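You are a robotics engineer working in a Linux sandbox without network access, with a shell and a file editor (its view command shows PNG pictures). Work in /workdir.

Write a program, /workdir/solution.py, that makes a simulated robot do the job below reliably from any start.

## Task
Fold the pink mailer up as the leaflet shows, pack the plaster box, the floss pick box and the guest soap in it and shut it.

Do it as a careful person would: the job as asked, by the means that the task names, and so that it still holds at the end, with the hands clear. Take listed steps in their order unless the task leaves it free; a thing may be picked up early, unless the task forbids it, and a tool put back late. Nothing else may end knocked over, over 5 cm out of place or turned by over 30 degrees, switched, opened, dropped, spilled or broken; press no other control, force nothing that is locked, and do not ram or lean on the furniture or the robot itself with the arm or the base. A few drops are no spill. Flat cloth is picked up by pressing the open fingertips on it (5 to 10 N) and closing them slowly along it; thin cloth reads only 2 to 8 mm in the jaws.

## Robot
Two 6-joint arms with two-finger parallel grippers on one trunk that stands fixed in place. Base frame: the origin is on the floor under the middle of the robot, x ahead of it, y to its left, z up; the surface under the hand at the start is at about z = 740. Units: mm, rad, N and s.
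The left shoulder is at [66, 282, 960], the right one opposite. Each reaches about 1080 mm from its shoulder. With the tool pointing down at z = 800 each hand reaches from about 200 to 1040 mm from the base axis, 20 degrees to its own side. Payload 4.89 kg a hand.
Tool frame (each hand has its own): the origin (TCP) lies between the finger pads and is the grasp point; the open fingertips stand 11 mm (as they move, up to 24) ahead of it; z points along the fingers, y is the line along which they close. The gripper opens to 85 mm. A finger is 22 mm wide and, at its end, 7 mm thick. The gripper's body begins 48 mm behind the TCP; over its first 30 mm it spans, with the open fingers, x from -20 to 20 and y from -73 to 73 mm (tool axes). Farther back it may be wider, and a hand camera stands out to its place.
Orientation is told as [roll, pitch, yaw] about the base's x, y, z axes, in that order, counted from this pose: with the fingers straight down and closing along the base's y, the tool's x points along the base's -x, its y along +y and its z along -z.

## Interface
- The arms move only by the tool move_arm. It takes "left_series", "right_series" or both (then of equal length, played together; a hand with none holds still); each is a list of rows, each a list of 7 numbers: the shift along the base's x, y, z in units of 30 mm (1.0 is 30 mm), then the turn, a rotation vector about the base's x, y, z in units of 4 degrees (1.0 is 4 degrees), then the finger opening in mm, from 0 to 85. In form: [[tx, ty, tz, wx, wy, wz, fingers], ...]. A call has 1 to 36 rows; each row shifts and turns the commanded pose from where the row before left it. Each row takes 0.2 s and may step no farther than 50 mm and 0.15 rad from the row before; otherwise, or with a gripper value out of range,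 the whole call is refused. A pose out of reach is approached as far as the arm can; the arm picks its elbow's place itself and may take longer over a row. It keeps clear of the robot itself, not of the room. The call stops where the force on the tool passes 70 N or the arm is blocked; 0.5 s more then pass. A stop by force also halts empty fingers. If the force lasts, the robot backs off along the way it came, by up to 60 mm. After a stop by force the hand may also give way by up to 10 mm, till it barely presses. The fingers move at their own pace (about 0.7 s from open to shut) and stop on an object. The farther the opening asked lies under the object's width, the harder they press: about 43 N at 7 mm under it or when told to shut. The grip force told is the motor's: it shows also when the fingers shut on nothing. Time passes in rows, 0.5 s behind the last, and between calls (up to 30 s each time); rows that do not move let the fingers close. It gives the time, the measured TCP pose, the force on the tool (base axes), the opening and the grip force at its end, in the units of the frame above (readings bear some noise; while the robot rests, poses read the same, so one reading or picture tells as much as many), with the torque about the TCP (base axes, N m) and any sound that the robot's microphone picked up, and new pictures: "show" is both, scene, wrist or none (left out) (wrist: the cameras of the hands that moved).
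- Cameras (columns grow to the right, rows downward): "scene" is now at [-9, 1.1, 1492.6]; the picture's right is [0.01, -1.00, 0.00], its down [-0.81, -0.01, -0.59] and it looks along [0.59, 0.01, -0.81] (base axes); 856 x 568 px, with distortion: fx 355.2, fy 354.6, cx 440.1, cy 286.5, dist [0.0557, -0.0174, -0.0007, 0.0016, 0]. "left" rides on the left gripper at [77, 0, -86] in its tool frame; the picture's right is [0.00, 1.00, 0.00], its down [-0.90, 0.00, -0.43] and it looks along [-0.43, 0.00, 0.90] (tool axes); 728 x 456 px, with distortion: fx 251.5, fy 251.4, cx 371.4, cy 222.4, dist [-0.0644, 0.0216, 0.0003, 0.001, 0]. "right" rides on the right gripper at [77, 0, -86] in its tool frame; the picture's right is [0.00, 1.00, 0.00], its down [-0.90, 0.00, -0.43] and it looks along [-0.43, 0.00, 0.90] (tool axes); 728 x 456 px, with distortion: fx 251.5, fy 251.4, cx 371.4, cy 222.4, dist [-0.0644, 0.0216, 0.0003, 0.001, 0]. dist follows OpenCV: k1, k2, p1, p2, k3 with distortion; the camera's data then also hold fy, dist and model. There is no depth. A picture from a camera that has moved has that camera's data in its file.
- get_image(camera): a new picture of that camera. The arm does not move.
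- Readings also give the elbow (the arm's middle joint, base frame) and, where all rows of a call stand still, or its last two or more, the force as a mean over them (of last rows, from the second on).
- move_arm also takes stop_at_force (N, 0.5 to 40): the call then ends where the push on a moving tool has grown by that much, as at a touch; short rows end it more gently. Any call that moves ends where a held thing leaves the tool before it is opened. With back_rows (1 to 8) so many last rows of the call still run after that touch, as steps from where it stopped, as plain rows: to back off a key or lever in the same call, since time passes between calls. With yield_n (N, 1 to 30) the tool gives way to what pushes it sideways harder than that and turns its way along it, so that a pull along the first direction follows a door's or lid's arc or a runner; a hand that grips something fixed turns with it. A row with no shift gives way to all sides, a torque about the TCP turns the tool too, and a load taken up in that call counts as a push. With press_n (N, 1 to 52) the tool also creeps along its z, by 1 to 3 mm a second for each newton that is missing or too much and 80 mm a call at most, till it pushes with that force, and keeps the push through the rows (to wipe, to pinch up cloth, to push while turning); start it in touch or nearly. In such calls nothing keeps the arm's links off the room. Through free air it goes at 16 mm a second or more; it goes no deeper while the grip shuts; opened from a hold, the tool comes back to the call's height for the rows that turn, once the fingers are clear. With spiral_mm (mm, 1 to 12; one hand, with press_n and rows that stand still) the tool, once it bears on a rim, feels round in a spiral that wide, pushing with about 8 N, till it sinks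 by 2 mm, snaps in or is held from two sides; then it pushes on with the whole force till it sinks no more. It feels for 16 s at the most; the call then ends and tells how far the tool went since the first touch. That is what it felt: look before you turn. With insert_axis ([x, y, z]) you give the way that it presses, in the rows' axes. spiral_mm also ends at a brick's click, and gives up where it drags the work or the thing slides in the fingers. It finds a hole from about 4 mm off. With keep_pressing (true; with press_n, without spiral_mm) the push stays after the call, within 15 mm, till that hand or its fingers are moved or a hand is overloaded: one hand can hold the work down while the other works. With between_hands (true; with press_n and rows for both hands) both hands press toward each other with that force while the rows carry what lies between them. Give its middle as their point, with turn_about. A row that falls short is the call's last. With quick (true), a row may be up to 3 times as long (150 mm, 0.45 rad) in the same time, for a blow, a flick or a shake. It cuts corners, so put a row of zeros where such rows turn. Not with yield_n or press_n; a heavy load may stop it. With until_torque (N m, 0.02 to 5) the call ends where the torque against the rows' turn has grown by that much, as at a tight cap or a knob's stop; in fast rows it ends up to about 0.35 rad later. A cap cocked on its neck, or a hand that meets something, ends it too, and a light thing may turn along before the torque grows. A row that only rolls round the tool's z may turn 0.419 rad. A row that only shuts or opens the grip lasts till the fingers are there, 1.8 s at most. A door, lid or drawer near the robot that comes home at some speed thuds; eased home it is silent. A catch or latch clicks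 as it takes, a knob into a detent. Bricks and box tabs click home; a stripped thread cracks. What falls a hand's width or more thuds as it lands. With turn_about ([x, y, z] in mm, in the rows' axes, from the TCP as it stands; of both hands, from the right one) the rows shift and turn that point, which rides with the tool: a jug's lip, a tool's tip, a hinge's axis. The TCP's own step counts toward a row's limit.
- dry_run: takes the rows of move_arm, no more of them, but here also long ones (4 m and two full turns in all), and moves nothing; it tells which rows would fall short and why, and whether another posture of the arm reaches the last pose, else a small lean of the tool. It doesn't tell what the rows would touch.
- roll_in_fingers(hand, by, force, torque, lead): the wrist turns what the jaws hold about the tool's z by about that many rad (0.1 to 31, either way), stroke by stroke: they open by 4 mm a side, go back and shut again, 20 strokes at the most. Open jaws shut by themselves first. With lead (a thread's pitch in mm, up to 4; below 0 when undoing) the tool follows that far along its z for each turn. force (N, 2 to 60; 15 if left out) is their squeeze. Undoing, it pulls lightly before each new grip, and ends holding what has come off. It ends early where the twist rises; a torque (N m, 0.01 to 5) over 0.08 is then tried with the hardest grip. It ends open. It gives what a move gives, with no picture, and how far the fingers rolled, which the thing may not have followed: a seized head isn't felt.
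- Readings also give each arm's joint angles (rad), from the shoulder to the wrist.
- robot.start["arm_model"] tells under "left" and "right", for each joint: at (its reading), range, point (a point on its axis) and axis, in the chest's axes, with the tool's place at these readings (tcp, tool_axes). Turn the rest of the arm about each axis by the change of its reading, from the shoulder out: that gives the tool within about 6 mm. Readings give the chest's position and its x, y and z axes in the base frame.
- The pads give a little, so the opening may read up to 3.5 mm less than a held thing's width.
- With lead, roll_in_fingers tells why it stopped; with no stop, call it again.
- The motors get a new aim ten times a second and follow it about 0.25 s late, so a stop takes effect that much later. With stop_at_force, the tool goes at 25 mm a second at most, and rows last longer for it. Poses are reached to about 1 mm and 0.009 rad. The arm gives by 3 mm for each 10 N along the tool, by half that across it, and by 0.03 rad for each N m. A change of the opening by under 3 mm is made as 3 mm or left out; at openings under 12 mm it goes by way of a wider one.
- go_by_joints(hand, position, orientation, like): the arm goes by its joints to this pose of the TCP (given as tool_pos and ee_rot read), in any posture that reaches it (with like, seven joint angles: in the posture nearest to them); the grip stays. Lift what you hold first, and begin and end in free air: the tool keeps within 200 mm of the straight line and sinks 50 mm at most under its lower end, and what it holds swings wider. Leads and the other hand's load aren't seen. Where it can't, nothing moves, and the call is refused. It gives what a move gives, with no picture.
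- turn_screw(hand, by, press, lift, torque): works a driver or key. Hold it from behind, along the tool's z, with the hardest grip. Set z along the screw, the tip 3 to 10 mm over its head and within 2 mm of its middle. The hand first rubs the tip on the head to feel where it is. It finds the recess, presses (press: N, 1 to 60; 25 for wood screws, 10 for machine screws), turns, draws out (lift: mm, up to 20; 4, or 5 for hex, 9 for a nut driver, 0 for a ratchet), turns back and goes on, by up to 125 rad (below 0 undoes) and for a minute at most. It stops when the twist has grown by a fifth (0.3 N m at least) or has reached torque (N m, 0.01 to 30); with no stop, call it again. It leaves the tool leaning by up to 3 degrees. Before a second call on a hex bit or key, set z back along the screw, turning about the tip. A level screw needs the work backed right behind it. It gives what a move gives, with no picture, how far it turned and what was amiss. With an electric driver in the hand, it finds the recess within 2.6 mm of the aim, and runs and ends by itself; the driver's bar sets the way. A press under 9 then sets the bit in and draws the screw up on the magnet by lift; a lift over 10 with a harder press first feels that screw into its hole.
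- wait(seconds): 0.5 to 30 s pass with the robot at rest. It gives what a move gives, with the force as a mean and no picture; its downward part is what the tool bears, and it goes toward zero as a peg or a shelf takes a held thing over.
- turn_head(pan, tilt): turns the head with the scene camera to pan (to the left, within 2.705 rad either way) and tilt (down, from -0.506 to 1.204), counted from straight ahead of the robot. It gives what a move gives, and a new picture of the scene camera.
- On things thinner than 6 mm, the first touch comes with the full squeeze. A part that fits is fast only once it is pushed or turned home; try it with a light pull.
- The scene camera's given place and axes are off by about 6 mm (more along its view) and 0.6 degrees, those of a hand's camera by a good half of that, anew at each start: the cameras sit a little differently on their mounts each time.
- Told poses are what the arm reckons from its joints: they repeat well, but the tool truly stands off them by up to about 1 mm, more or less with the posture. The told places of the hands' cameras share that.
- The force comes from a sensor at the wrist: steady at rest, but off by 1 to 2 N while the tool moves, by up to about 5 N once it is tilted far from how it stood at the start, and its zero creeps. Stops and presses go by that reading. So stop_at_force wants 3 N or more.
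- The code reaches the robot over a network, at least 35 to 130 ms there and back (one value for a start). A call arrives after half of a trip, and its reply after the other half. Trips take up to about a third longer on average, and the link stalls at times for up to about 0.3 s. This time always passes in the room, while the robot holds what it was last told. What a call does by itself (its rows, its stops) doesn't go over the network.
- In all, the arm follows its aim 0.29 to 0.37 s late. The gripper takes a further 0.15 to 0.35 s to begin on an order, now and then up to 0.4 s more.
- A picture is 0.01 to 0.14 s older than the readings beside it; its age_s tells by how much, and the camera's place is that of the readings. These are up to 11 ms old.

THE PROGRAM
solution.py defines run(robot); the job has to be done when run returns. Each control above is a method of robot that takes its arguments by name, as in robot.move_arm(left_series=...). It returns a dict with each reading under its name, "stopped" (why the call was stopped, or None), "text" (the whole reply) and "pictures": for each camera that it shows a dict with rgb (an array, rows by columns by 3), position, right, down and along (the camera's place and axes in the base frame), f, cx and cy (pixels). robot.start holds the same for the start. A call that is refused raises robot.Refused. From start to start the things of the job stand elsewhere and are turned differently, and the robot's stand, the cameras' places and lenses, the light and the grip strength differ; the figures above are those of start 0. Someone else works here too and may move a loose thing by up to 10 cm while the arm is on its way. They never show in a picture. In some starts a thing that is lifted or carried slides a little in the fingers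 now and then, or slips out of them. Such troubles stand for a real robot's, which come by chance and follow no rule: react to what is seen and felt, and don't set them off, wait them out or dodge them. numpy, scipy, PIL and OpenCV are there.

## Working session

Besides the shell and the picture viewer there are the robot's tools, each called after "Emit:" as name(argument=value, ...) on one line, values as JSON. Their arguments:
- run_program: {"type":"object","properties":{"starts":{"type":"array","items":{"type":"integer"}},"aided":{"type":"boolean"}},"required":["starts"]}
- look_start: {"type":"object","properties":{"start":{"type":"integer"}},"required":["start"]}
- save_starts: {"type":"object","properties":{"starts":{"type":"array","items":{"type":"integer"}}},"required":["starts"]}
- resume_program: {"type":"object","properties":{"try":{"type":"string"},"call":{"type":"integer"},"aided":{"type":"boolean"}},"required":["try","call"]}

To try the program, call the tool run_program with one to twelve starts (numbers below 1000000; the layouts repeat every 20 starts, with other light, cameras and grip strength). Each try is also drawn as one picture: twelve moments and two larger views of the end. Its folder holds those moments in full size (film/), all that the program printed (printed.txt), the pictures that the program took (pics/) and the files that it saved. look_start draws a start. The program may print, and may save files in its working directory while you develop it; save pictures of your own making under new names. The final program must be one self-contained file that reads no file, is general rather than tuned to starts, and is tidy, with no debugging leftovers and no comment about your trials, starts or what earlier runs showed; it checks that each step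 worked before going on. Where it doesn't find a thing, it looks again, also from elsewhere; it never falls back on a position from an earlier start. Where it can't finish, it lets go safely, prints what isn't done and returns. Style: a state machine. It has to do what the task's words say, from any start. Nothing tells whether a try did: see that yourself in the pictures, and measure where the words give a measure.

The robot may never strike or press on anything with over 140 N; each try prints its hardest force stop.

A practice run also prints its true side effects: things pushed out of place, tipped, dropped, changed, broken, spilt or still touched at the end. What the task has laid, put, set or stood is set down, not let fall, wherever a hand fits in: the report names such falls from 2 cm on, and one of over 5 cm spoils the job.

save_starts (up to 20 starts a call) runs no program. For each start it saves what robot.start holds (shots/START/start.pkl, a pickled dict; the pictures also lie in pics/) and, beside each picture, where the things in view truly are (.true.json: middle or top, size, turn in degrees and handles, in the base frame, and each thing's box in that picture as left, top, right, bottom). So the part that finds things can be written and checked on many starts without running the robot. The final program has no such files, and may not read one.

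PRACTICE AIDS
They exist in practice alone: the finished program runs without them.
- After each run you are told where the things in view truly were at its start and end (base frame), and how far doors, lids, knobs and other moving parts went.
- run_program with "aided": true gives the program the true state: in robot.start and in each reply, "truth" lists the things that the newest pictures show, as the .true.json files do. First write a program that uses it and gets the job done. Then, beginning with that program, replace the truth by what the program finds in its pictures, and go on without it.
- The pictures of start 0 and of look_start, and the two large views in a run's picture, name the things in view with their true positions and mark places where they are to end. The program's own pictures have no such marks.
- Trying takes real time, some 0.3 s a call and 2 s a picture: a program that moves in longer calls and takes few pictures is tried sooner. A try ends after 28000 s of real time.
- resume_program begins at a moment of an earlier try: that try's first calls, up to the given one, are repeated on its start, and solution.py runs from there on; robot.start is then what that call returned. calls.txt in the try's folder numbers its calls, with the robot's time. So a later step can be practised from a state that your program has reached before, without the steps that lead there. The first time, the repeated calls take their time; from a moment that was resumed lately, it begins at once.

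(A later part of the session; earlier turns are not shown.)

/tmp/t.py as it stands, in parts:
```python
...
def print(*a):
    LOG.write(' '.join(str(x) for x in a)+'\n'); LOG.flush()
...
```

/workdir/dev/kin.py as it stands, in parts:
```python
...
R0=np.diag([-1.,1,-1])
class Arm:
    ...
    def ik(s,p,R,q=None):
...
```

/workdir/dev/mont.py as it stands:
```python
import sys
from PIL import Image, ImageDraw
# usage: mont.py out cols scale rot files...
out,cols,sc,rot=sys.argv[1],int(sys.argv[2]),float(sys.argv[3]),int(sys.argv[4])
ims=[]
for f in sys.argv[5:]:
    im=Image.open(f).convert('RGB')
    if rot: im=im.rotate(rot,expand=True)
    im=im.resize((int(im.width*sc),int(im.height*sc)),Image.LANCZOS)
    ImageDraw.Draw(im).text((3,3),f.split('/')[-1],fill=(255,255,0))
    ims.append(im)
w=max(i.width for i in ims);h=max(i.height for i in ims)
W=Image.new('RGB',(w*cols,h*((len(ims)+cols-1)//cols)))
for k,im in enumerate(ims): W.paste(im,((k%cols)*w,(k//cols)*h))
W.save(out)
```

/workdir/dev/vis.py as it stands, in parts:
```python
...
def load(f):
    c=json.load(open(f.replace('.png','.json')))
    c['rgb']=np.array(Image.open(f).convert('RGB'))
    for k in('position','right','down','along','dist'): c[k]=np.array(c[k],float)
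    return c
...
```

View /workdir/runs/016_start360/film.png

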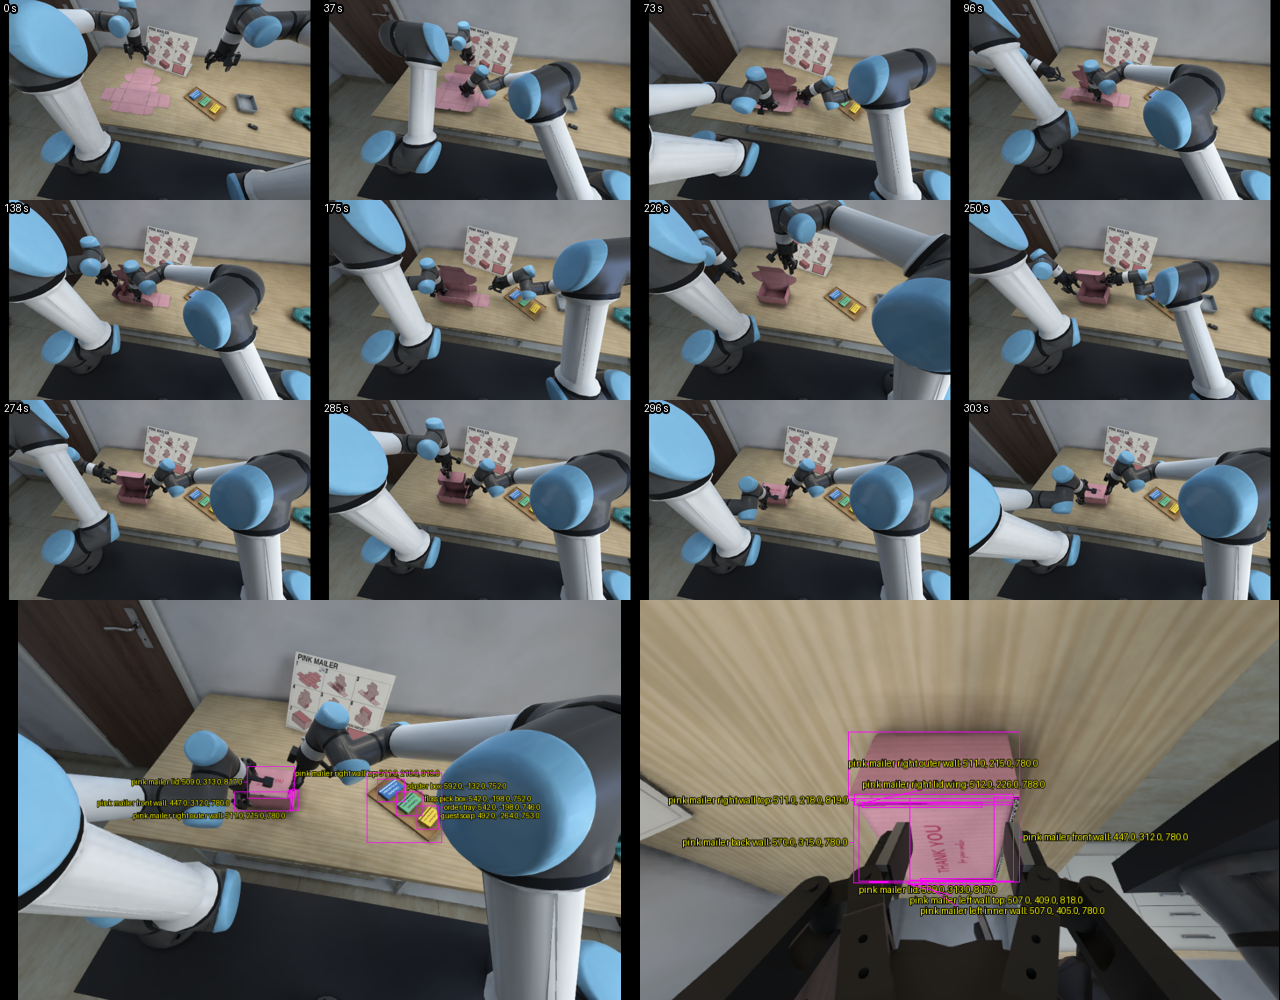

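```bash
cd /workdir && for s in 400 440; do echo == $s; sed -n '1,200p' runs/016_start$s/log.txt | grep -vE "ear|wing 79|roll 136|side up" | cut -c1-150; done; for s in 380 460; do echo == $s; cut -c1-150 runs/016_start$s/log.txt | head -32; done
```

```text
== 400
8 arc 2/0.4 9/0.2 14/0.3 18/0.4 l tip[-117.6  -34.9   59.4] e[-3.5  0.1  1.9] F[-12.1   1.6   8.3] 
  #11 t=23 front lifted M510,312,0 F=22
16 arc 5/0.9 16/3.1 l tip[305.3 -34.3  61.6] e[2.  0.4 3.8] F[ 7.6 -0.2  6.4] 
  #22 t=41 lifted M508,311,0 flap=27
  #24 t=47 back 1 M508,311,0 B=121 flap=37 lid=10
26 back 2 l tip[16.   0.5 32.1] e[ 8.1  0.5 18.8] F[ 9.7  0.  47.8] 
  #28 t=66 waited M508,311,0 B=162 lbe=-76 lid=1 rbe=-76
  #31 t=74 back rest M508,311,0 B=99 flap=28 rbe=-40
32 front over l tip[-18.9 -70.6  35.7] e[-2.9 -0.7  9.7] F[-20.2   3.1  28.8] 
  #34 t=84 waited M510,311,0 B=91 F=154 lfe=-48 rfe=-48
  #39 t=93 front rest M510,311,0 F=88 lbe=-40 rfe=-21
  #43 t=97 front held M510,311,0 F=90
57 arc 4/0.6 9/0.9 12/0.7 l tip[  1.6 228.   63.7] e[0.8 2.3 1.8] F[2.7 5.  4.9] 
  #58 t=127 side lifted M511,310,-1 liw=44 lwt=13
65 pinch l tip[-17.3  93.4  21.3] e[ 0.7 -2.   4.1] F[-1.9 -8.7 12.9] o10.0 
  #66 t=139 pinch M517,305,-4 lbe=-65 liw=121 low=90 lwt=59
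67 loose l tip[-17.6  93.7  16. ] e[-0.2  0.2 -1.2] F[-2.8 -1.8  0.5] o10.9 
68 palm l tip[-15.6  94.1   6.6] e[0. 0. 0.] F[-3.8 -3.5 35.6] o10.4 
  #69 t=142 palm M515,306,-3 liw=90 low=90 lwt=90
  #71 t=142 pressed M515,306,-3 liw=89 low=90 lwt=91
72 hold l tip[-24.   95.5   6.5] e[0. 0. 0.] F[-4.4 -3.1 21.3] o10.4 
  #76 t=153 right M518,308,-1 liw=86 lwt=94
91 arc -1/0.3 6/0.2 8/0.0 10/0.0 r tip[  -0.9 -224.8   64.8] e[-0.4 -1.2  1. ] F[-0.  -4.7  4.2] 
  #92 t=184 side lifted M519,309,-1 riw=46 rwt=12
   (again from row 13 of 13)
100 pinch r tip[-17.1 -94.6  24.4] e[0.7 0.9 7.2] F[-1.4 -2.3 13.4] o9.2 
  #101 t=197 pinch M519,309,-1 rbe=-64 riw=121 row=90 rwt=58
102 loose r tip[-17.2 -94.5  17.1] e[-0.   0.1 -0.1] F[-0.5 -0.6  0.2] o10.9 
103 palm r tip[-15.7 -94.3  10.6] e[0. 0. 0.] F[-0.7 -0.6  1.9] o13.6 stopped in row 4 (right hand): the held thing left the tool; the commanded pose 
  #104 t=200 palm M519,308,0 rbe=-63 riw=114 row=90 rwt=62
  #111 t=211 pressed M518,308,0 rbe=-65 riw=119 row=90 rwt=60
112 pinch r tip[-18.1 -95.5  15.9] e[-0.4  0.  -1.3] F[ 1.3 -0.5 -0.1] o9.2 
113 loose r tip[-18.  -95.6  16.2] e[ 0.2 -0.1 -1. ] F[0.8 2.5 0.3] o9.2 
114 palm r tip[-19.  -95.7  10.8] e[0. 0. 0.] F[ 0.5  1.1 -1.3] o9.5 stopped in row 3 (right hand): the held thing left the tool; the commanded pose i
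  #115 t=218 palm M518,307,-1 lbe=-64 riw=117 row=90 rwt=63
  #122 t=229 pressed M518,307,0 riw=119 row=90 rwt=61
123 pinch r tip[-17.1 -94.9  17.6] e[0.5 0.6 0.4] F[-0.2  2.9  0.8] o9.2 
124 loose r tip[-16.5 -94.3  18.1] e[0.8 0.5 0.9] F[-0.4  2.1  0.2] o10.4 
125 palm r tip[-16.3 -93.8   9.3] e[0. 0. 0.] F[-5.8 -5.7 30.4] o10.9 
  #126 t=236 palm M517,307,0 riw=110 row=90 rwt=69
  #133 t=247 pressed M517,307,0 riw=109 row=90 rwt=70
== 440
7 arc 3/-0.2 9/-0.1 17/0.1 l tip[-118.9  -34.4   59.5] e[-3.5  1.   1.6] F[-11.2   3.3   7. ] 
  #10 t=21 front lifted M509,311,0 F=22
15 arc 5/1.4 12/0.7 l tip[303.  -33.8  56.2] e[-0.5 -0.4 -0.3] F[-0.2 -0.6 -0.5] 
20 arc 5/1.1 17/1.8 l tip[303.9 -35.   58.3] e[1.2 0.2 1. ] F[ 4.2 -0.2  0.8] 
  #26 t=50 lifted M508,311,0 flap=28
  #28 t=56 back 1 M508,311,0 B=119 flap=43 lid=11
30 back 2 l tip[17.2  0.3 32.8] e[ 7.7  0.3 14.3] F[ 9.2 -1.  36.6] 
  #32 t=74 waited M508,311,0 B=159 lbe=-68 lid=1 rbe=-68
  #35 t=82 back rest M508,311,0 B=96 flap=28 rbe=-34
36 front over l tip[-19.6 -70.6  36.3] e[-2.1 -0.7  7.4] F[-17.9   1.4  22.9] 
  #38 t=92 waited M511,311,0 B=92 F=151 lfe=-38 rfe=-38
  #43 t=101 front rest M511,311,-1 F=87 lbe=-34 rfe=-16
  #47 t=105 front held M511,310,-1 F=90
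52 repush l tip[63.4 68.3 51.6] e[ 1.5 -0.6 -0.5] F[ 3.7  0.6 -0.1] 
  #54 t=117 repush M511,309,-1 B=92 lid=-0
  #57 t=120 repushed M511,309,-1 
66 arc 2/-0.1 10/0.3 l tip[  1.  227.1  62.9] e[1.  1.1 0.1] F[0.5 3.7 1.4] 
  #67 t=141 side lifted M512,309,-2 liw=35 lwt=23
74 pinch l tip[-16.4  94.7  21.2] e[ 1.5 -0.9  4. ] F[-1.4 -4.  13.8] o9.2 
  #75 t=152 pinch M512,309,-1 liw=121 low=90 lwt=59
76 loose l tip[-15.8  94.7  16.4] e[ 0.7  0.  -0.8] F[-0.1 -0.2 -1.6] o10.0 
77 palm l tip[-14.9  95.1   6.6] e[0. 0. 0.] F[-7.2 -2.5 36.5] o9.7 
  #78 t=155 palm M512,309,-1 liw=90 low=90 lwt=91
  #80 t=155 pressed M512,309,-1 liw=90 low=90 lwt=91
81 hold l tip[-15.6  95.7   6.4] e[0. 0. 0.] F[-10.1  -4.1  36.6] o9.7 
  #85 t=165 right M511,309,-1 liw=86 lwt=95
100 arc -0/0.3 4/0.2 8/0.3 9/-0.1 r tip[   1.  -225.1   64.3] e[ 1.  -2.1  1.6] F[ 0.5 -3.9  3.3] 
  #101 t=195 side lifted M510,311,-1 riw=45 rwt=12
   (again from row 13 of 13)
109 pinch r tip[-18.  -94.5  23.4] e[-0.2  1.   6.2] F[-0.9  0.1 11.3] o9.2 
  #110 t=207 pinch M508,311,-1 rbe=-89 riw=121 row=90 rwt=58
111 loose r tip[-18.3 -95.   17.1] e[-0.1 -0.3 -0.1] F[-0.3 -2.8  0.9] o9.2 
112 palm r tip[-17.3 -94.2   7.8] e[0. 0. 0.] F[-5.  -9.4 30.4] o9.7 
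  #113 t=211 palm M508,311,-1 rbe=-73 riw=103 row=90 rwt=77
  #116 t=213 pressed M508,311,-1 riw=89 row=90 rwt=91
  #120 t=219 boxed M507,311,-1 flap=22 lwt=93 rwt=94
122 ridge l tip[-17.2 105.4  75.3] e[0. 0. 0.] F[-4.  -0.5 30.2] o57.5 
  #124 t=224 ridge M507,311,-1 tilt1 
125 flap 94 r tip[ -2.1 -33.7 208.4] e[-0.3 -3.6 15.6] F[ -4.1 -14.   26.2] o20.5 
  #127 t=229 flap 94 M508,311,-1 B=88 flap=55 lid=12 llw=-6
   (again from row 6 of 6)
129 flap over r tip[  7.9 -30.2 161.5] e[-0.3 -0.2  0.8] F[-1.2 -1.2  3.8] o13.5 
  #131 t=233 flap over M508,311,-1 B=86 flap=124 lid=6 llw=-1 riw=86
  #134 t=235 flap rest M508,311,-1 flap=67 lid=3
138 wing in r tip[ 59.1 -43.2 122.8] e[-0.6 -0.5  0.7] F[-0.  -5.   4.2] o8.9 
  #140 t=243 wing in M508,311,-1 tilt2 B=90 lid=-1 rlw=172
  #143 t=244 wing rest M508,311,-1 lid=0 rlw=91
146 ridge r tip[ -16.6 -105.8   73.6] e[0. 0. 0.] F[-1.3 -6.1 20.3] o65.6 
   (again from row 1 of 1)
  #151 t=261 swap M508,312,-1 rbe=-73
155 wing in l tip[ 60.6  45.7 123.5] e[0.7 3.  1.4] F[-2.6  8.5  1.8] o8.9 
  #157 t=268 wing in M509,313,-1 lid=-1 llw=172
  #160 t=271 wing rest M508,313,0 lid=1 llw=91
161 straddle l tip[ 40.7  14.  180.7] e[-0.1 -1.   1.9] F[-0.8 -1.3  2.2] o44.8 
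  #163 t=277 straddle M508,313,0 flap=113
164 lid 48 l tip[-17.   14.4 123.9] e[-0.  -0.6  2.4] F[-1.3 -0.2  4.1] o51.3 
  #166 t=280 lid 48 M508,313,0 flap=117 lid=44
167 lid 63 l tip[-18.8  14.4  98.5] e[-0.2 -0.6  2.2] F[0.4 2.1 2.7] o60.8 
  #169 t=283 lid 63 M508,313,0 lid=58
170 lid 89 l tip[-78.2  14.   69.1] e[ 0.2 -1.   1.8] F[0.1 0.6 1.8] 
  #172 t=286 lid 89 M507,314,0 F=89 flap=93 lid=86
   (again from row 4 of 7)
174 home l tip[-78.4  15.2  60.4] e[-0.   0.2  1.1] F[ 0.6 -0.3  2.3] 
  #176 t=289 home M506,318,0 flap=88 lid=91
  #179 t=290 let go M506,318,0 
  #183 t=296 end M506,318,0 
== 380
   HARD 6 stopped in row 4 (left hand): the force on the tool passed i
   (again from row 2 of 4)
12 arc 2/-0.1 8/0.0 -2/0.2 6/0.4 13/0.2 16/0.0 l tip[-110.6  -35.1   59.7] e[-3.4  0.   1.9] F[-10.1   2.2   7.6] 
  #15 t=27 front lifted M517,312,0 F=22
20 arc 9/0.9 14/1.2 l tip[303.  -35.3  58. ] e[-0.5  0.4 -0.3] F[-0.3  0.3  0.6] 
25 arc 8/1.5 17/0.6 l tip[303.6 -34.2  56.8] e[0.7 0.6 0.5] F[4.  0.1 1.8] 
  #31 t=56 lifted M516,313,0 flap=28
  #33 t=62 back 1 M516,313,0 B=120 flap=42 lid=11
35 back 2 l tip[16.8  0.9 33.1] e[ 7.3  0.8 14.6] F[ 8.8  0.7 37.2] 
  #37 t=80 waited M516,313,0 B=159 lbe=-68 lid=1 rbe=-68
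  #40 t=86 back rest M516,313,0 B=96 flap=28 rbe=-34
41 front over l tip[-21.3 -69.6  35.8] e[-3.6  0.3  6.9] F[-17.7   2.5  23.5] 
  #43 t=96 waited M518,313,0 B=92 F=151 lfe=-38 rfe=-38
  #48 t=105 front rest M518,312,0 F=87 lbe=-34 rfe=-16
  #52 t=109 front held M518,312,0 F=90
53 ear l tip[39.8 58.2 18.9] e[-0.5 -0.1 -1.1] F[ 1.5 -2.2 -2. ] 
  #54 t=115 ear in M518,312,0 lfe=-16
  #56 t=117 ear rest M518,312,0 
57 repush l tip[64.4 69.4 51.5] e[-0.4  0.6 -0.9] F[0.6 0.8 2.2] 
  #59 t=121 repush M518,312,0 B=94
  #62 t=124 repushed M518,312,0 
63 ear l tip[-41.   58.4  19.3] e[-0.7  0.1 -0.7] F[ 2.9 -1.5 -0.8] 
  #64 t=129 ear in M518,312,0 lfe=166
  #66 t=130 ear rest M518,312,0 lfe=87
71 arc 2/0.1 10/0.2 l tip[ -0.2 228.2  64.2] e[1.  1.7 1.3] F[1.1 5.2 4.8] 
  #72 t=143 side lifted M519,312,-1 liw=44 lwt=13
73 side up l tip[-17.8 137.7 118.9] e[ 0.3  0.2 -0.5] F[-0.3 -0.2  0.4] o50.6 
  #75 t=148 side up M519,311,0 B=90 liw=29 llw=1 low=10 lwt=-1
76 roll 136 l tip[-17.7  77.6  43.1] e[ 0.5 -0.4 -0.9] F[0.  0.3 1. ] o44.5 
  #78 t=152 roll 136 M519,311,0 
79 pinch l tip[-17.3  95.5  16.9] e[ 0.9  0.  -0.4] F[-1.1 -1.7  0.1] o2.9 
  #80 t=155 pinch M519,311,0 lfe=89 liw=29 low=10 lwt=-1
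== 460
8 arc 3/0.3 11/0.0 15/-0.1 18/0.0 l tip[-114.8  -34.6   56.8] e[-0.9  0.6 -0.9] F[-5.   2.4  0.7] 
  #11 t=23 front lifted M510,312,0 F=24
16 arc 6/0.5 13/2.5 l tip[306.  -34.7  61.5] e[2.2 0.4 3.4] F[8.5 0.5 6.4] 
  #22 t=41 lifted M508,312,0 flap=27
  #24 t=47 back 1 M508,312,0 B=122 flap=37 lid=10
26 back 2 l tip[16.4  0.7 32.2] e[ 8.4  0.7 18.9] F[12.1  1.  47.4] 
  #28 t=65 waited M508,312,0 B=162 lbe=-76 lid=1 rbe=-76
  #31 t=72 back rest M508,312,0 B=99 flap=28 rbe=-40
32 front over l tip[-20.2 -69.6  34.9] e[-4.1  0.3  8.9] F[-20.    2.9  27.8] 
  #34 t=82 waited M510,312,0 B=92 F=154 lfe=-49 rfe=-49
  #39 t=90 front rest M510,311,0 F=88 lbe=-40 rfe=-21
  #43 t=95 front held M509,312,0 F=90
44 ear l tip[40.4 59.1 19.4] e[ 0.1  0.8 -0.7] F[-0.4  3.   1.2] 
  #45 t=101 ear in M510,312,0 lfe=-21
  #47 t=102 ear rest M510,312,0 
48 repush l tip[61.8 69.  51.2] e[-0.   0.  -1.1] F[ 2.4  1.4 -0.6] 
  #50 t=107 repush M510,312,0 B=96
  #53 t=110 repushed M510,312,0 
54 ear l tip[-39.6  57.8  19.3] e[ 0.7 -0.6 -0.7] F[2.3 2.8 0.6] 
  #55 t=116 ear in M510,312,0 lfe=162
  #57 t=118 ear rest M510,312,0 lfe=88
62 arc 2/0.6 9/0.6 l tip[  0.4 228.8  64.1] e[0.1 2.5 1.7] F[1.4 5.1 2.8] 
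  #63 t=131 side lifted M510,312,0 liw=42 lwt=14
64 side up l tip[-18.2 137.5 119.6] e[-0.4  0.1  0.1] F[1.3 2.  0.1] o51.2 
  #66 t=136 side up M511,310,-1 liw=48 low=33
67 roll 136 l tip[-18.   78.4  43.1] e[ 0.   0.4 -0.9] F[0.1 0.7 0.4] o44.8 
  #69 t=140 roll 136 M512,309,-1 B=82 lid=-1 liw=141 llw=5 low=22 lwt=11
70 pinch l tip[-18.2  95.   17.2] e[-0.4 -0.4 -0.1] F[ 0.6 -3.2  0.5] o3.2 
  #71 t=143 pinch M512,310,-1 lfe=90 liw=155 low=7 lwt=12
72 loose l tip[-18.7  95.3  17.1] e[-0.3  0.3 -0.1] F[ 1.8 -1.3  0.6] o9.7 
73 palm l tip[-18.5  95.1   2.1] e[0. 0. 0.] F[-4.8 -3.6 26. ] o10.4 
  #74 t=147 palm M512,310,-1 liw=154 low=2 lwt=24
```

```bash
cd /workdir && python3 - <<'E'
import json,collections
c=collections.Counter()
for s in range(20):
    T=json.load(open(f'/workdir/shots/{s}/pics/000_scene.true.json'))['things']
    print(s,[(t['name'],t.get('centre'),t.get('size'),t.get('yaw')) for t in T if not t['name'].startswith(('pink','plaster','floss','guest','order'))])
    for t in T:
        if t['name'].startswith(('plaster','floss','guest','order')): c[t['name'],tuple(t['size'])]+=1
print(c)
E
python3 dev/mont.py /tmp/a.png 4 0.55 0 $(for s in $(seq 0 19); do echo shots/$s/pics/000_scene.png; done)
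```

```text
0 [('grey tub', [568.0, -475.0, 760.0], [110.0, 130.0, 40.0], -90.0)]
1 []
2 [('grey tub', [568.0, -425.0, 760.0], [110.0, 130.0, 40.0], -90.0)]
3 [('grey tub', [568.0, -475.0, 760.0], [110.0, 130.0, 40.0], -90.0)]
4 [('grey tub', [618.0, -425.0, 760.0], [110.0, 130.0, 40.0], -90.0)]
5 [('mailer leaflet', [894.0, 80.0, 873.0], [420.0, 193.0, 265.0], -91.0), ('grey tub', [518.0, -525.0, 760.0], [110.0, 130.0, 40.0], -90.0)]
6 [('grey tub', [568.0, -625.0, 760.0], [110.0, 130.0, 40.0], -90.0)]
7 []
8 []
9 [('mailer leaflet', [951.0, 322.0, 873.0], [420.0, 193.0, 265.0], -86.0)]
10 [('mailer leaflet', [868.0, 263.0, 873.0], [420.0, 193.0, 265.0], -78.0)]
11 [('grey tub', [518.0, -475.0, 760.0], [110.0, 130.0, 40.0], -90.0)]
12 [('grey tub', [568.0, -575.0, 760.0], [110.0, 130.0, 40.0], -90.0)]
13 [('mailer leaflet', [885.0, 275.0, 873.0], [420.0, 193.0, 265.0], -87.0), ('grey tub', [518.0, -425.0, 760.0], [110.0, 130.0, 40.0], -90.0)]
14 []
15 []
16 [('grey tub', [568.0, -475.0, 760.0], [110.0, 130.0, 40.0], -90.0), ('mailer leaflet', [916.0, 309.0, 873.0], [420.0, 193.0, 265.0], -77.0)]
17 [('grey tub', [618.0, -625.0, 760.0], [110.0, 130.0, 40.0], -90.0)]
18 [('mailer leaflet', [1000.0, 232.0, 873.0], [420.0, 193.0, 265.0], -82.0)]
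19 [('grey tub', [618.0, -575.0, 760.0], [110.0, 130.0, 40.0], -90.0)]
Counter({('plaster box', (90.0, 50.0, 17.0)): 20, ('floss pick box', (85.0, 48.0, 17.0)): 20, ('guest soap', (75.0, 46.0, 18.0)): 20, ('order tray', (150.0, 270.0, 12.0)): 17})
```

View /tmp/a.png

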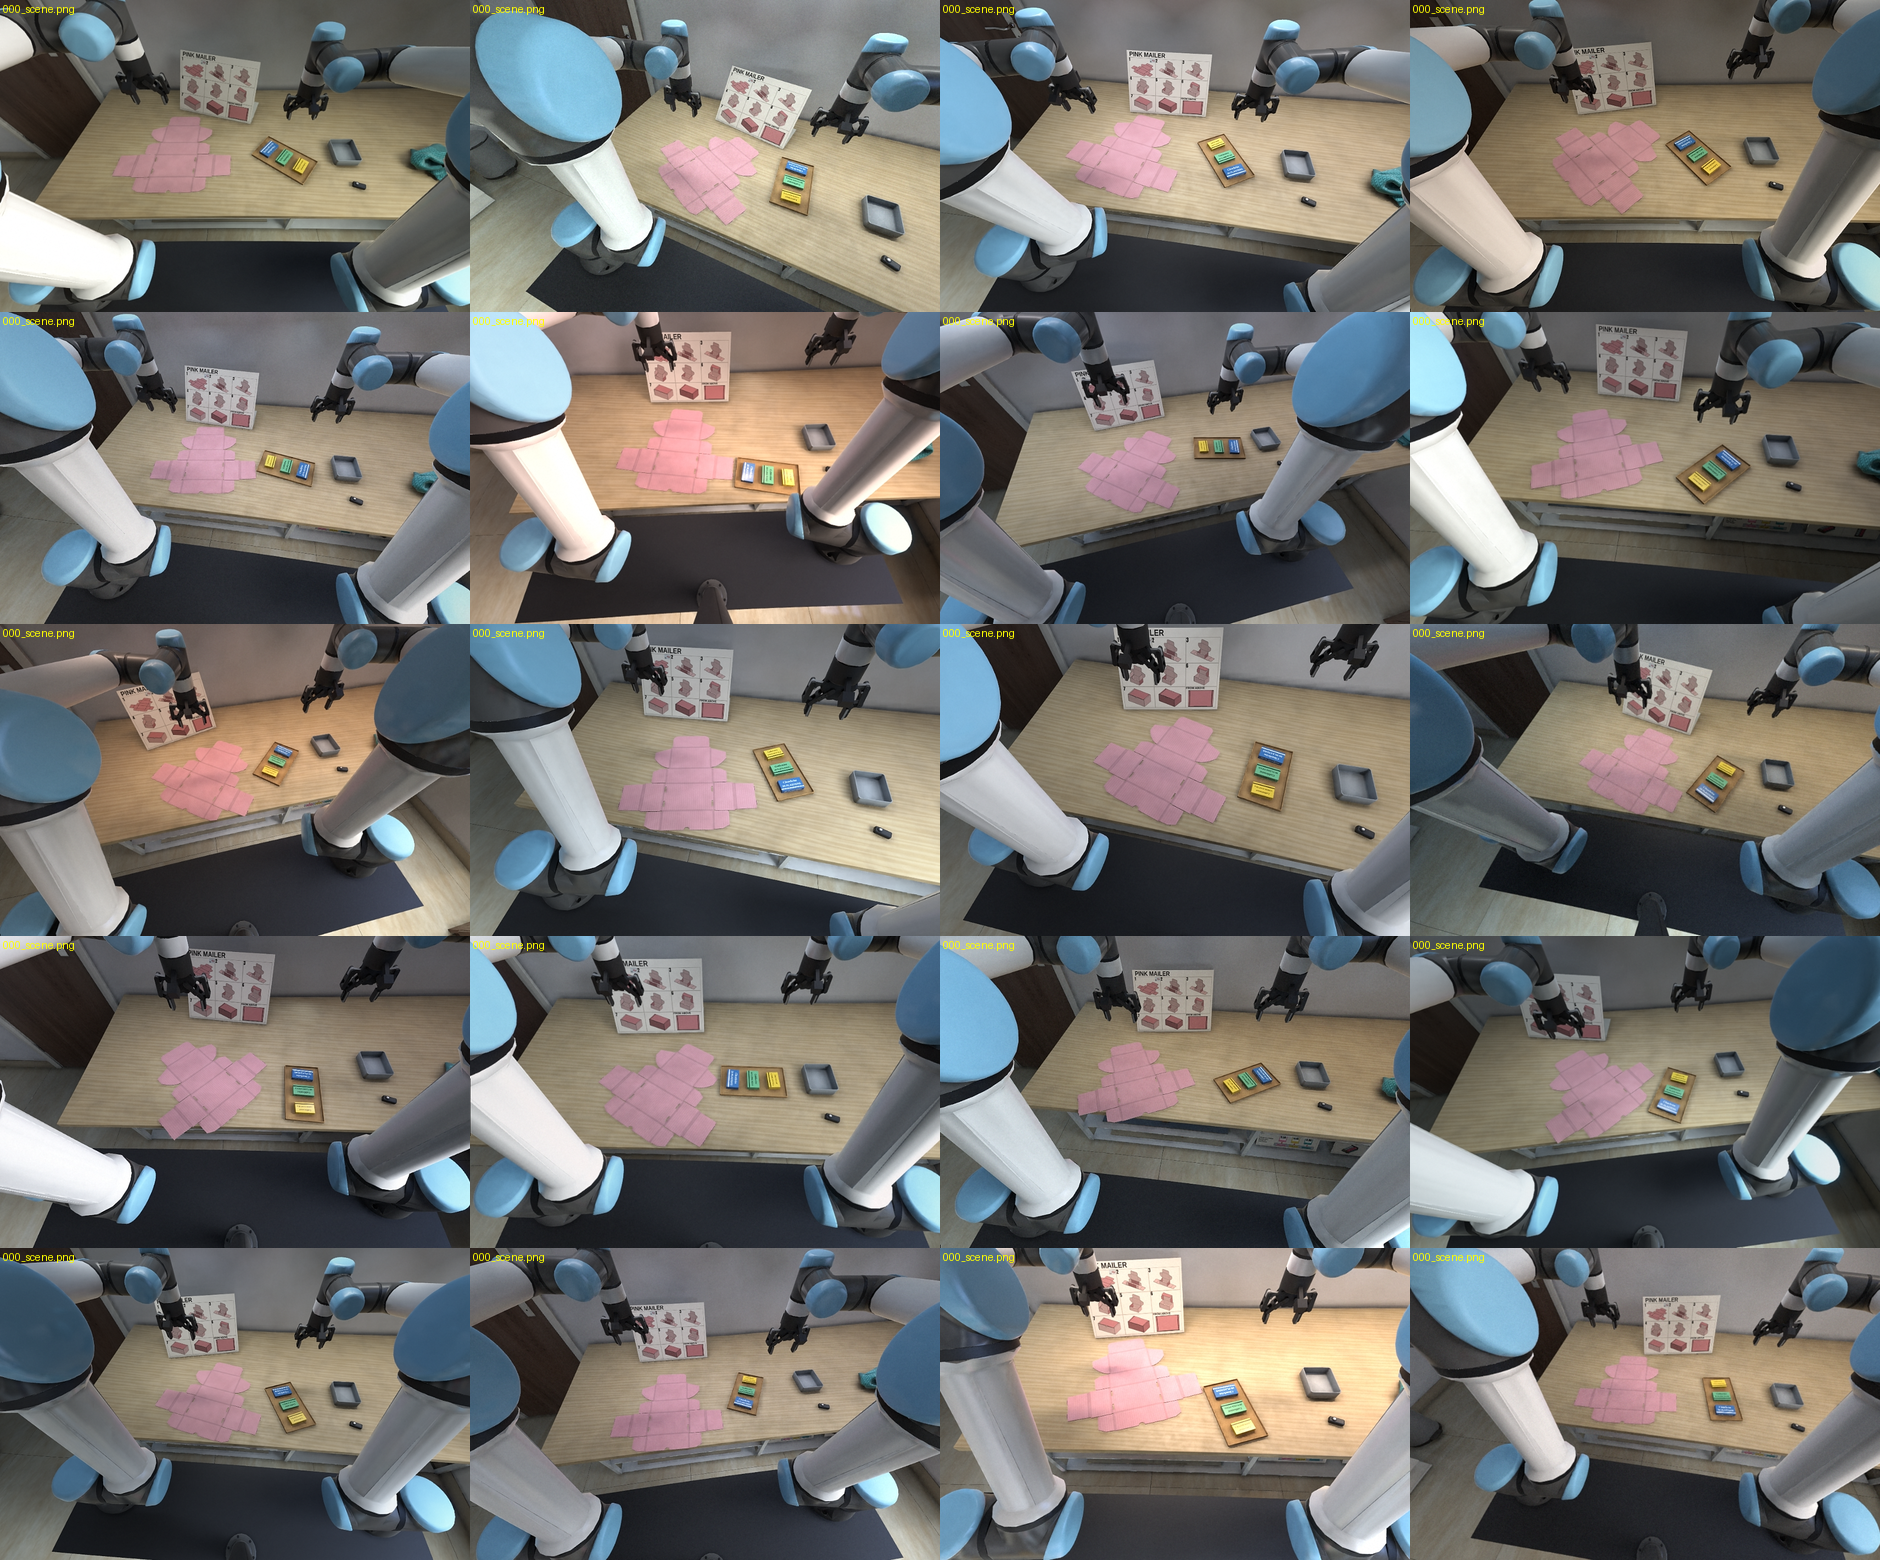

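View /tmp/m.png

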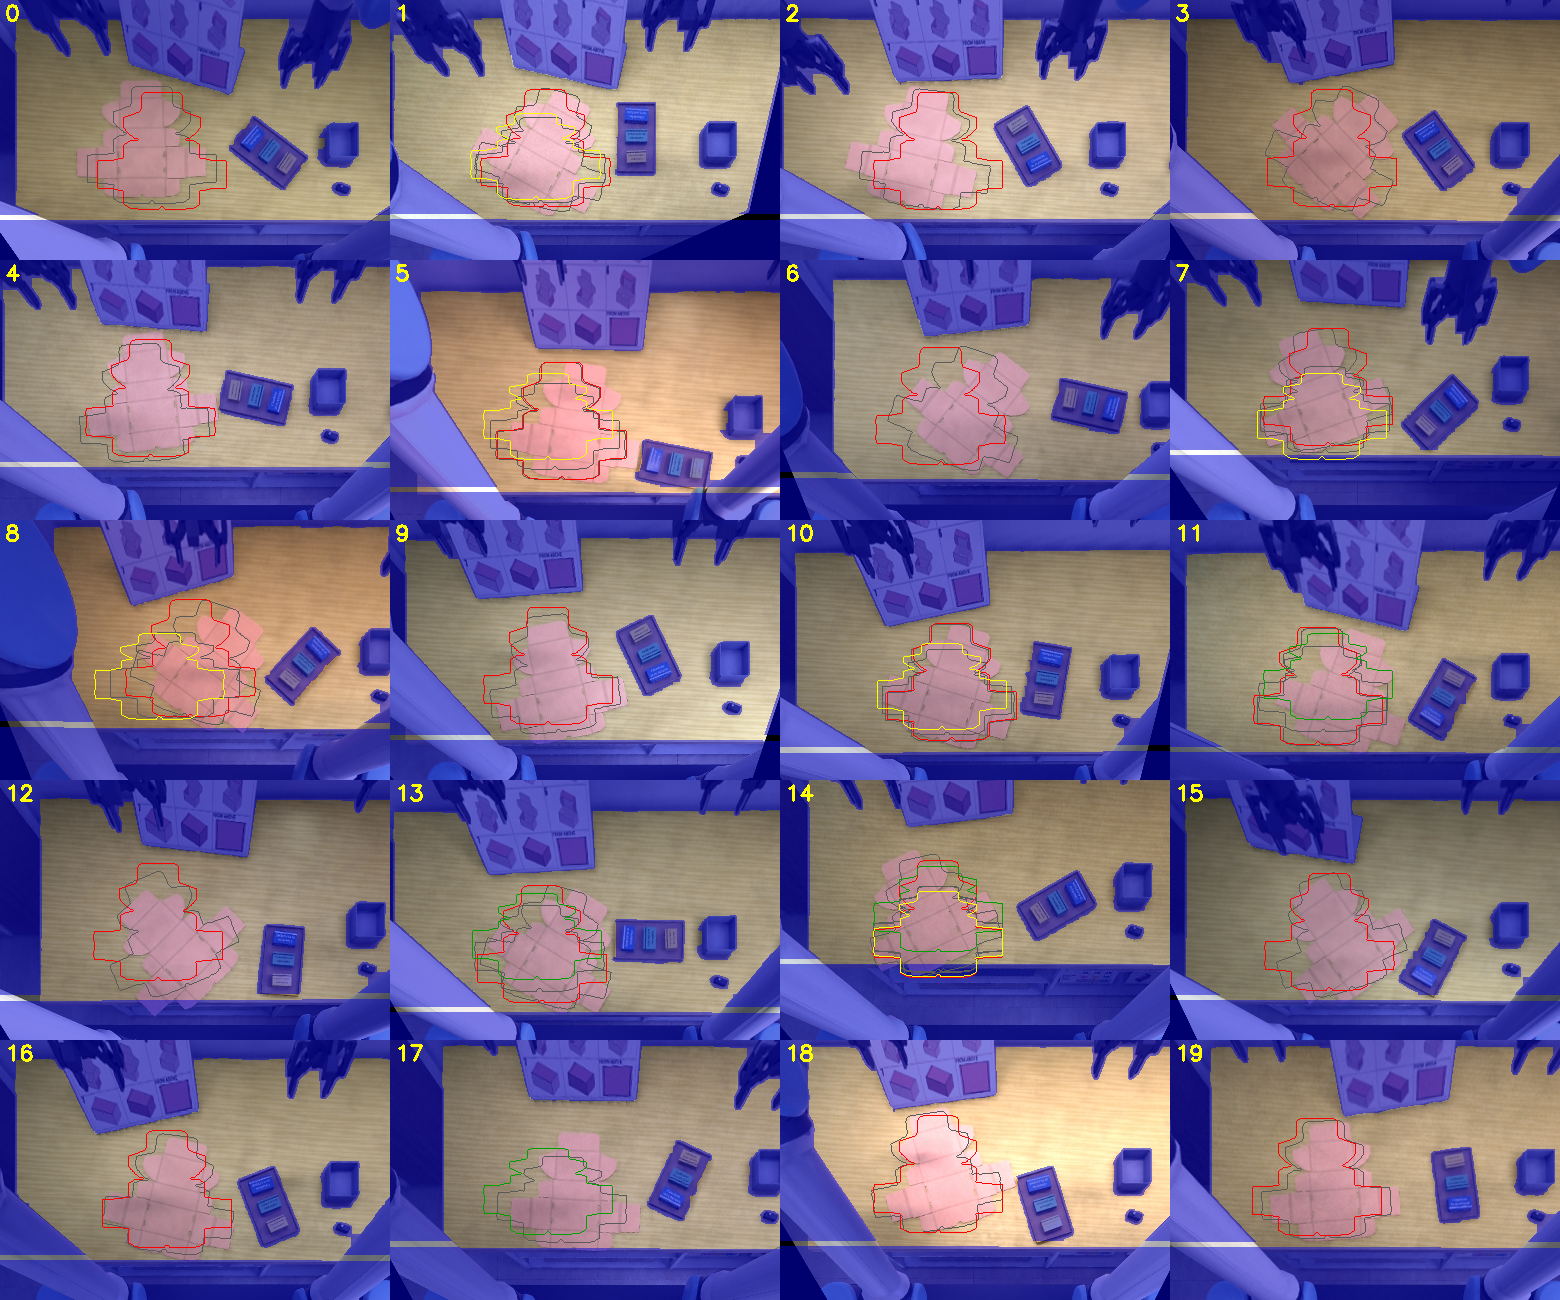

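```bash
cd /workdir && python3 - <<'E'
import pickle,numpy as np,sys
sys.path.insert(0,'dev')
from kin import *
np.set_printoptions(precision=2,suppress=True)
st=pickle.load(open('shots/5/start.pkl','rb'))
print(np.array(st['arm_model']['right']['range']).T, st['arm_model']['right']['at'])
a=Arm(st,'right')
Rz=lambda d:Rot.from_euler('z',d,degrees=True).as_matrix(); Ry=lambda d:Rot.from_euler('y',d,degrees=True).as_matrix()
for p in ([317,-340,770],[333,-258,770],[500,0,800],[500,245,770],[694,-301,770]):
  for lean in(-7,7):
    q,ok=a.ik(np.array(p,float),Ry(lean)@R0); print(p,lean,q,ok)
for s in range(20):
    r=pickle.load(open(f'shots/{s}/start.pkl','rb')); print(s,r['left_tool_pos'],r['right_tool_pos'],r['left_ee_rot'],r['head pan, tilt'],r['chest position'])
E
grep -rh "stopped" runs/*/log.txt runs/*/printed.txt | sed 's/.*stopped/stopped/' | sed 's/[0-9]\+/N/g' | cut -c1-200 | sort | uniq -c | sort -rn | head -20; grep -rh '!!' runs/*/log.txt | sed 's/[0-9]\+/N/g' | cut -c1-260 | sort | uniq -c | sort -rn | head
```

```text
[[-2.97 -1.66  0.    0.03 -1.15 -2.97 -3.05]
 [ 2.97  1.95  0.    2.86  4.76  2.97  3.05]] [-0.26058, 0.26442, 0.0, 1.55753, 1.82212, 1.57027, -0.25988]
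[317, -340, 770] -7 [-0.25  0.07  2.89  3.08  1.54 -0.25] True
[317, -340, 770] 7 [-0.2   0.04  2.71  2.63  1.59 -0.19] True
[333, -258, 770] -7 [0.11 0.16 2.74 3.03 1.58 0.11] True
[333, -258, 770] 7 [0.09 0.14 2.59 2.6  1.56 0.09] True
[500, 0, 800] -7 [0.57 0.53 1.9  2.53 1.64 0.56] True
[500, 0, 800] 7 [0.52 0.57 1.75 2.21 1.51 0.51] True
[500, 245, 770] -7 [0.85 0.93 1.21 2.22 1.66 0.84] True
[500, 245, 770] 7 [0.79 0.98 1.06 1.95 1.48 0.79] True
[694, -301, 770] -7 [-0.02  0.64  1.82  2.58  1.57 -0.02] True
[694, -301, 770] 7 [-0.02  0.69  1.62  2.19  1.57 -0.02] True
0 [546.3, 305.6, 1068.5] [566.6, -224.8, 981.3] [0.0, 0.0, 0.0] [0.014, 0.935] [0.1, 0.1, 959.9]
1 [562.6, 391.2, 1012.6] [608.6, -137.4, 1028.0] [0.0, 0.0, 0.0] [0.391, 0.848] [0.0, -0.0, 959.9]
2 [529.9, 458.2, 1002.1] [583.5, -163.2, 990.6] [0.0, 0.0, 0.002] [0.126, 0.929] [0.0, -0.0, 959.9]
3 [620.2, 277.7, 996.4] [709.5, -339.3, 1038.0] [0.0, 0.0, 0.0] [0.002, 0.944] [0.0, 0.1, 960.0]
4 [627.7, 424.7, 1016.2] [666.2, -254.9, 1000.8] [0.0, 0.0, 0.0] [0.131, 0.913] [-0.0, -0.1, 959.9]
5 [672.5, 169.1, 1022.7] [665.6, -442.4, 1030.9] [0.0, 0.0, 0.0] [-0.049, 1.084] [-0.0, -0.1, 960.0]
6 [611.8, 106.7, 1070.9] [598.9, -343.9, 974.6] [0.0, 0.0, 0.0] [-0.223, 0.974] [-0.0, -0.0, 960.1]
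7 [654.0, 393.3, 1004.6] [539.7, -149.3, 1016.2] [0.0, 0.0, -0.002] [0.072, 0.948] [-0.1, -0.1, 960.1]
8 [647.8, 50.7, 1000.8] [569.0, -448.2, 1048.2] [0.0, 0.0, 0.0] [-0.218, 0.963] [-0.1, -0.1, 960.2]
9 [674.9, 376.4, 1004.7] [565.8, -199.3, 1070.2] [0.0, 0.0, 0.0] [0.187, 0.972] [-0.1, -0.1, 960.0]
10 [565.6, 267.3, 1042.8] [695.5, -274.5, 1037.0] [-0.001, 0.0, 0.002] [0.204, 1.033] [-0.0, -0.1, 960.1]
11 [529.8, 183.3, 1042.0] [644.1, -315.1, 972.8] [0.0, 0.0, 0.002] [0.178, 1.061] [-0.1, 0.0, 960.1]
12 [531.7, 176.6, 1078.8] [608.2, -371.1, 1058.0] [-0.002, 0.0, 0.001] [0.019, 1.037] [0.1, 0.1, 960.1]
13 [636.5, 314.3, 1017.9] [678.5, -289.7, 1005.2] [0.0, 0.0, 0.0] [0.026, 1.028] [0.0, -0.0, 960.0]
14 [625.2, 288.9, 1055.3] [651.2, -230.5, 1079.0] [0.002, -0.005, -0.002] [0.105, 0.918] [-0.1, -0.1, 959.9]
15 [554.0, 220.8, 1020.7] [653.7, -241.7, 1027.4] [0.004, 0.002, 0.003] [-0.113, 1.018] [-0.1, -0.0, 959.9]
16 [610.3, 296.5, 1021.9] [655.2, -246.7, 973.5] [-0.002, -0.002, 0.0] [0.073, 0.993] [-0.1, -0.1, 960.2]
17 [636.6, 215.2, 1071.7] [553.5, -366.9, 1037.1] [0.0, -0.002, -0.002] [-0.133, 0.941] [0.0, -0.1, 960.0]
18 [736.8, 310.1, 975.4] [653.0, -292.5, 1020.1] [0.0, 0.0, 0.0] [0.028, 0.976] [-0.0, 0.1, 959.7]
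19 [663.1, 315.1, 1038.9] [669.2, -369.2, 1014.5] [0.0, 0.0, 0.002] [0.138, 0.983] [0.2, -0.0, 960.1]
      9 stopped in row N (right hand): the held thing left the tool; the commanded pose is now the measured one
      4 stopped in row N (left hand): the force on the tool passed its limit at N N (the readings are from after the stop); the commanded pose is now the measured one
      3 stopped in row N (left hand): the force on the tool passed its limit at N N (the readings are from after the stop); the
      3 stopped in row N (left hand): the force on the tool changed by as much as was asked; the c 
      3 stopped in row N (left hand): the force on the tool changed by as much as was asked; the  
      2 stopped in row N (left hand): the held thing left the tool; the commanded pose is now the measured one
      1 stopped in row N (right hand): the force on the tool passed its limit at N N (the readings are from after the stop); th
      1 stopped in row N (right hand): the force on the tool changed by as much as was asked; the commanded pose now lies on the row's line, as far along as the tool got 
      1 stopped in row N (right hand): the force on the tool changed by as much as was asked; the commanded pose now lies on the row's line, as far along as the tool got
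      1 stopped in row N (left hand): the force on the tool passed its limit at N N (the readings are from after the stop); the commanded pose is now the measured one 
      1 stopped in row N (left hand): the force on the tool passed its limit at N N (the reading ['stops so far: N, the hardest at N N']
      1 stopped in row N (left hand): the force on the tool passed i
      8    !! N ['heard: click, click']
```

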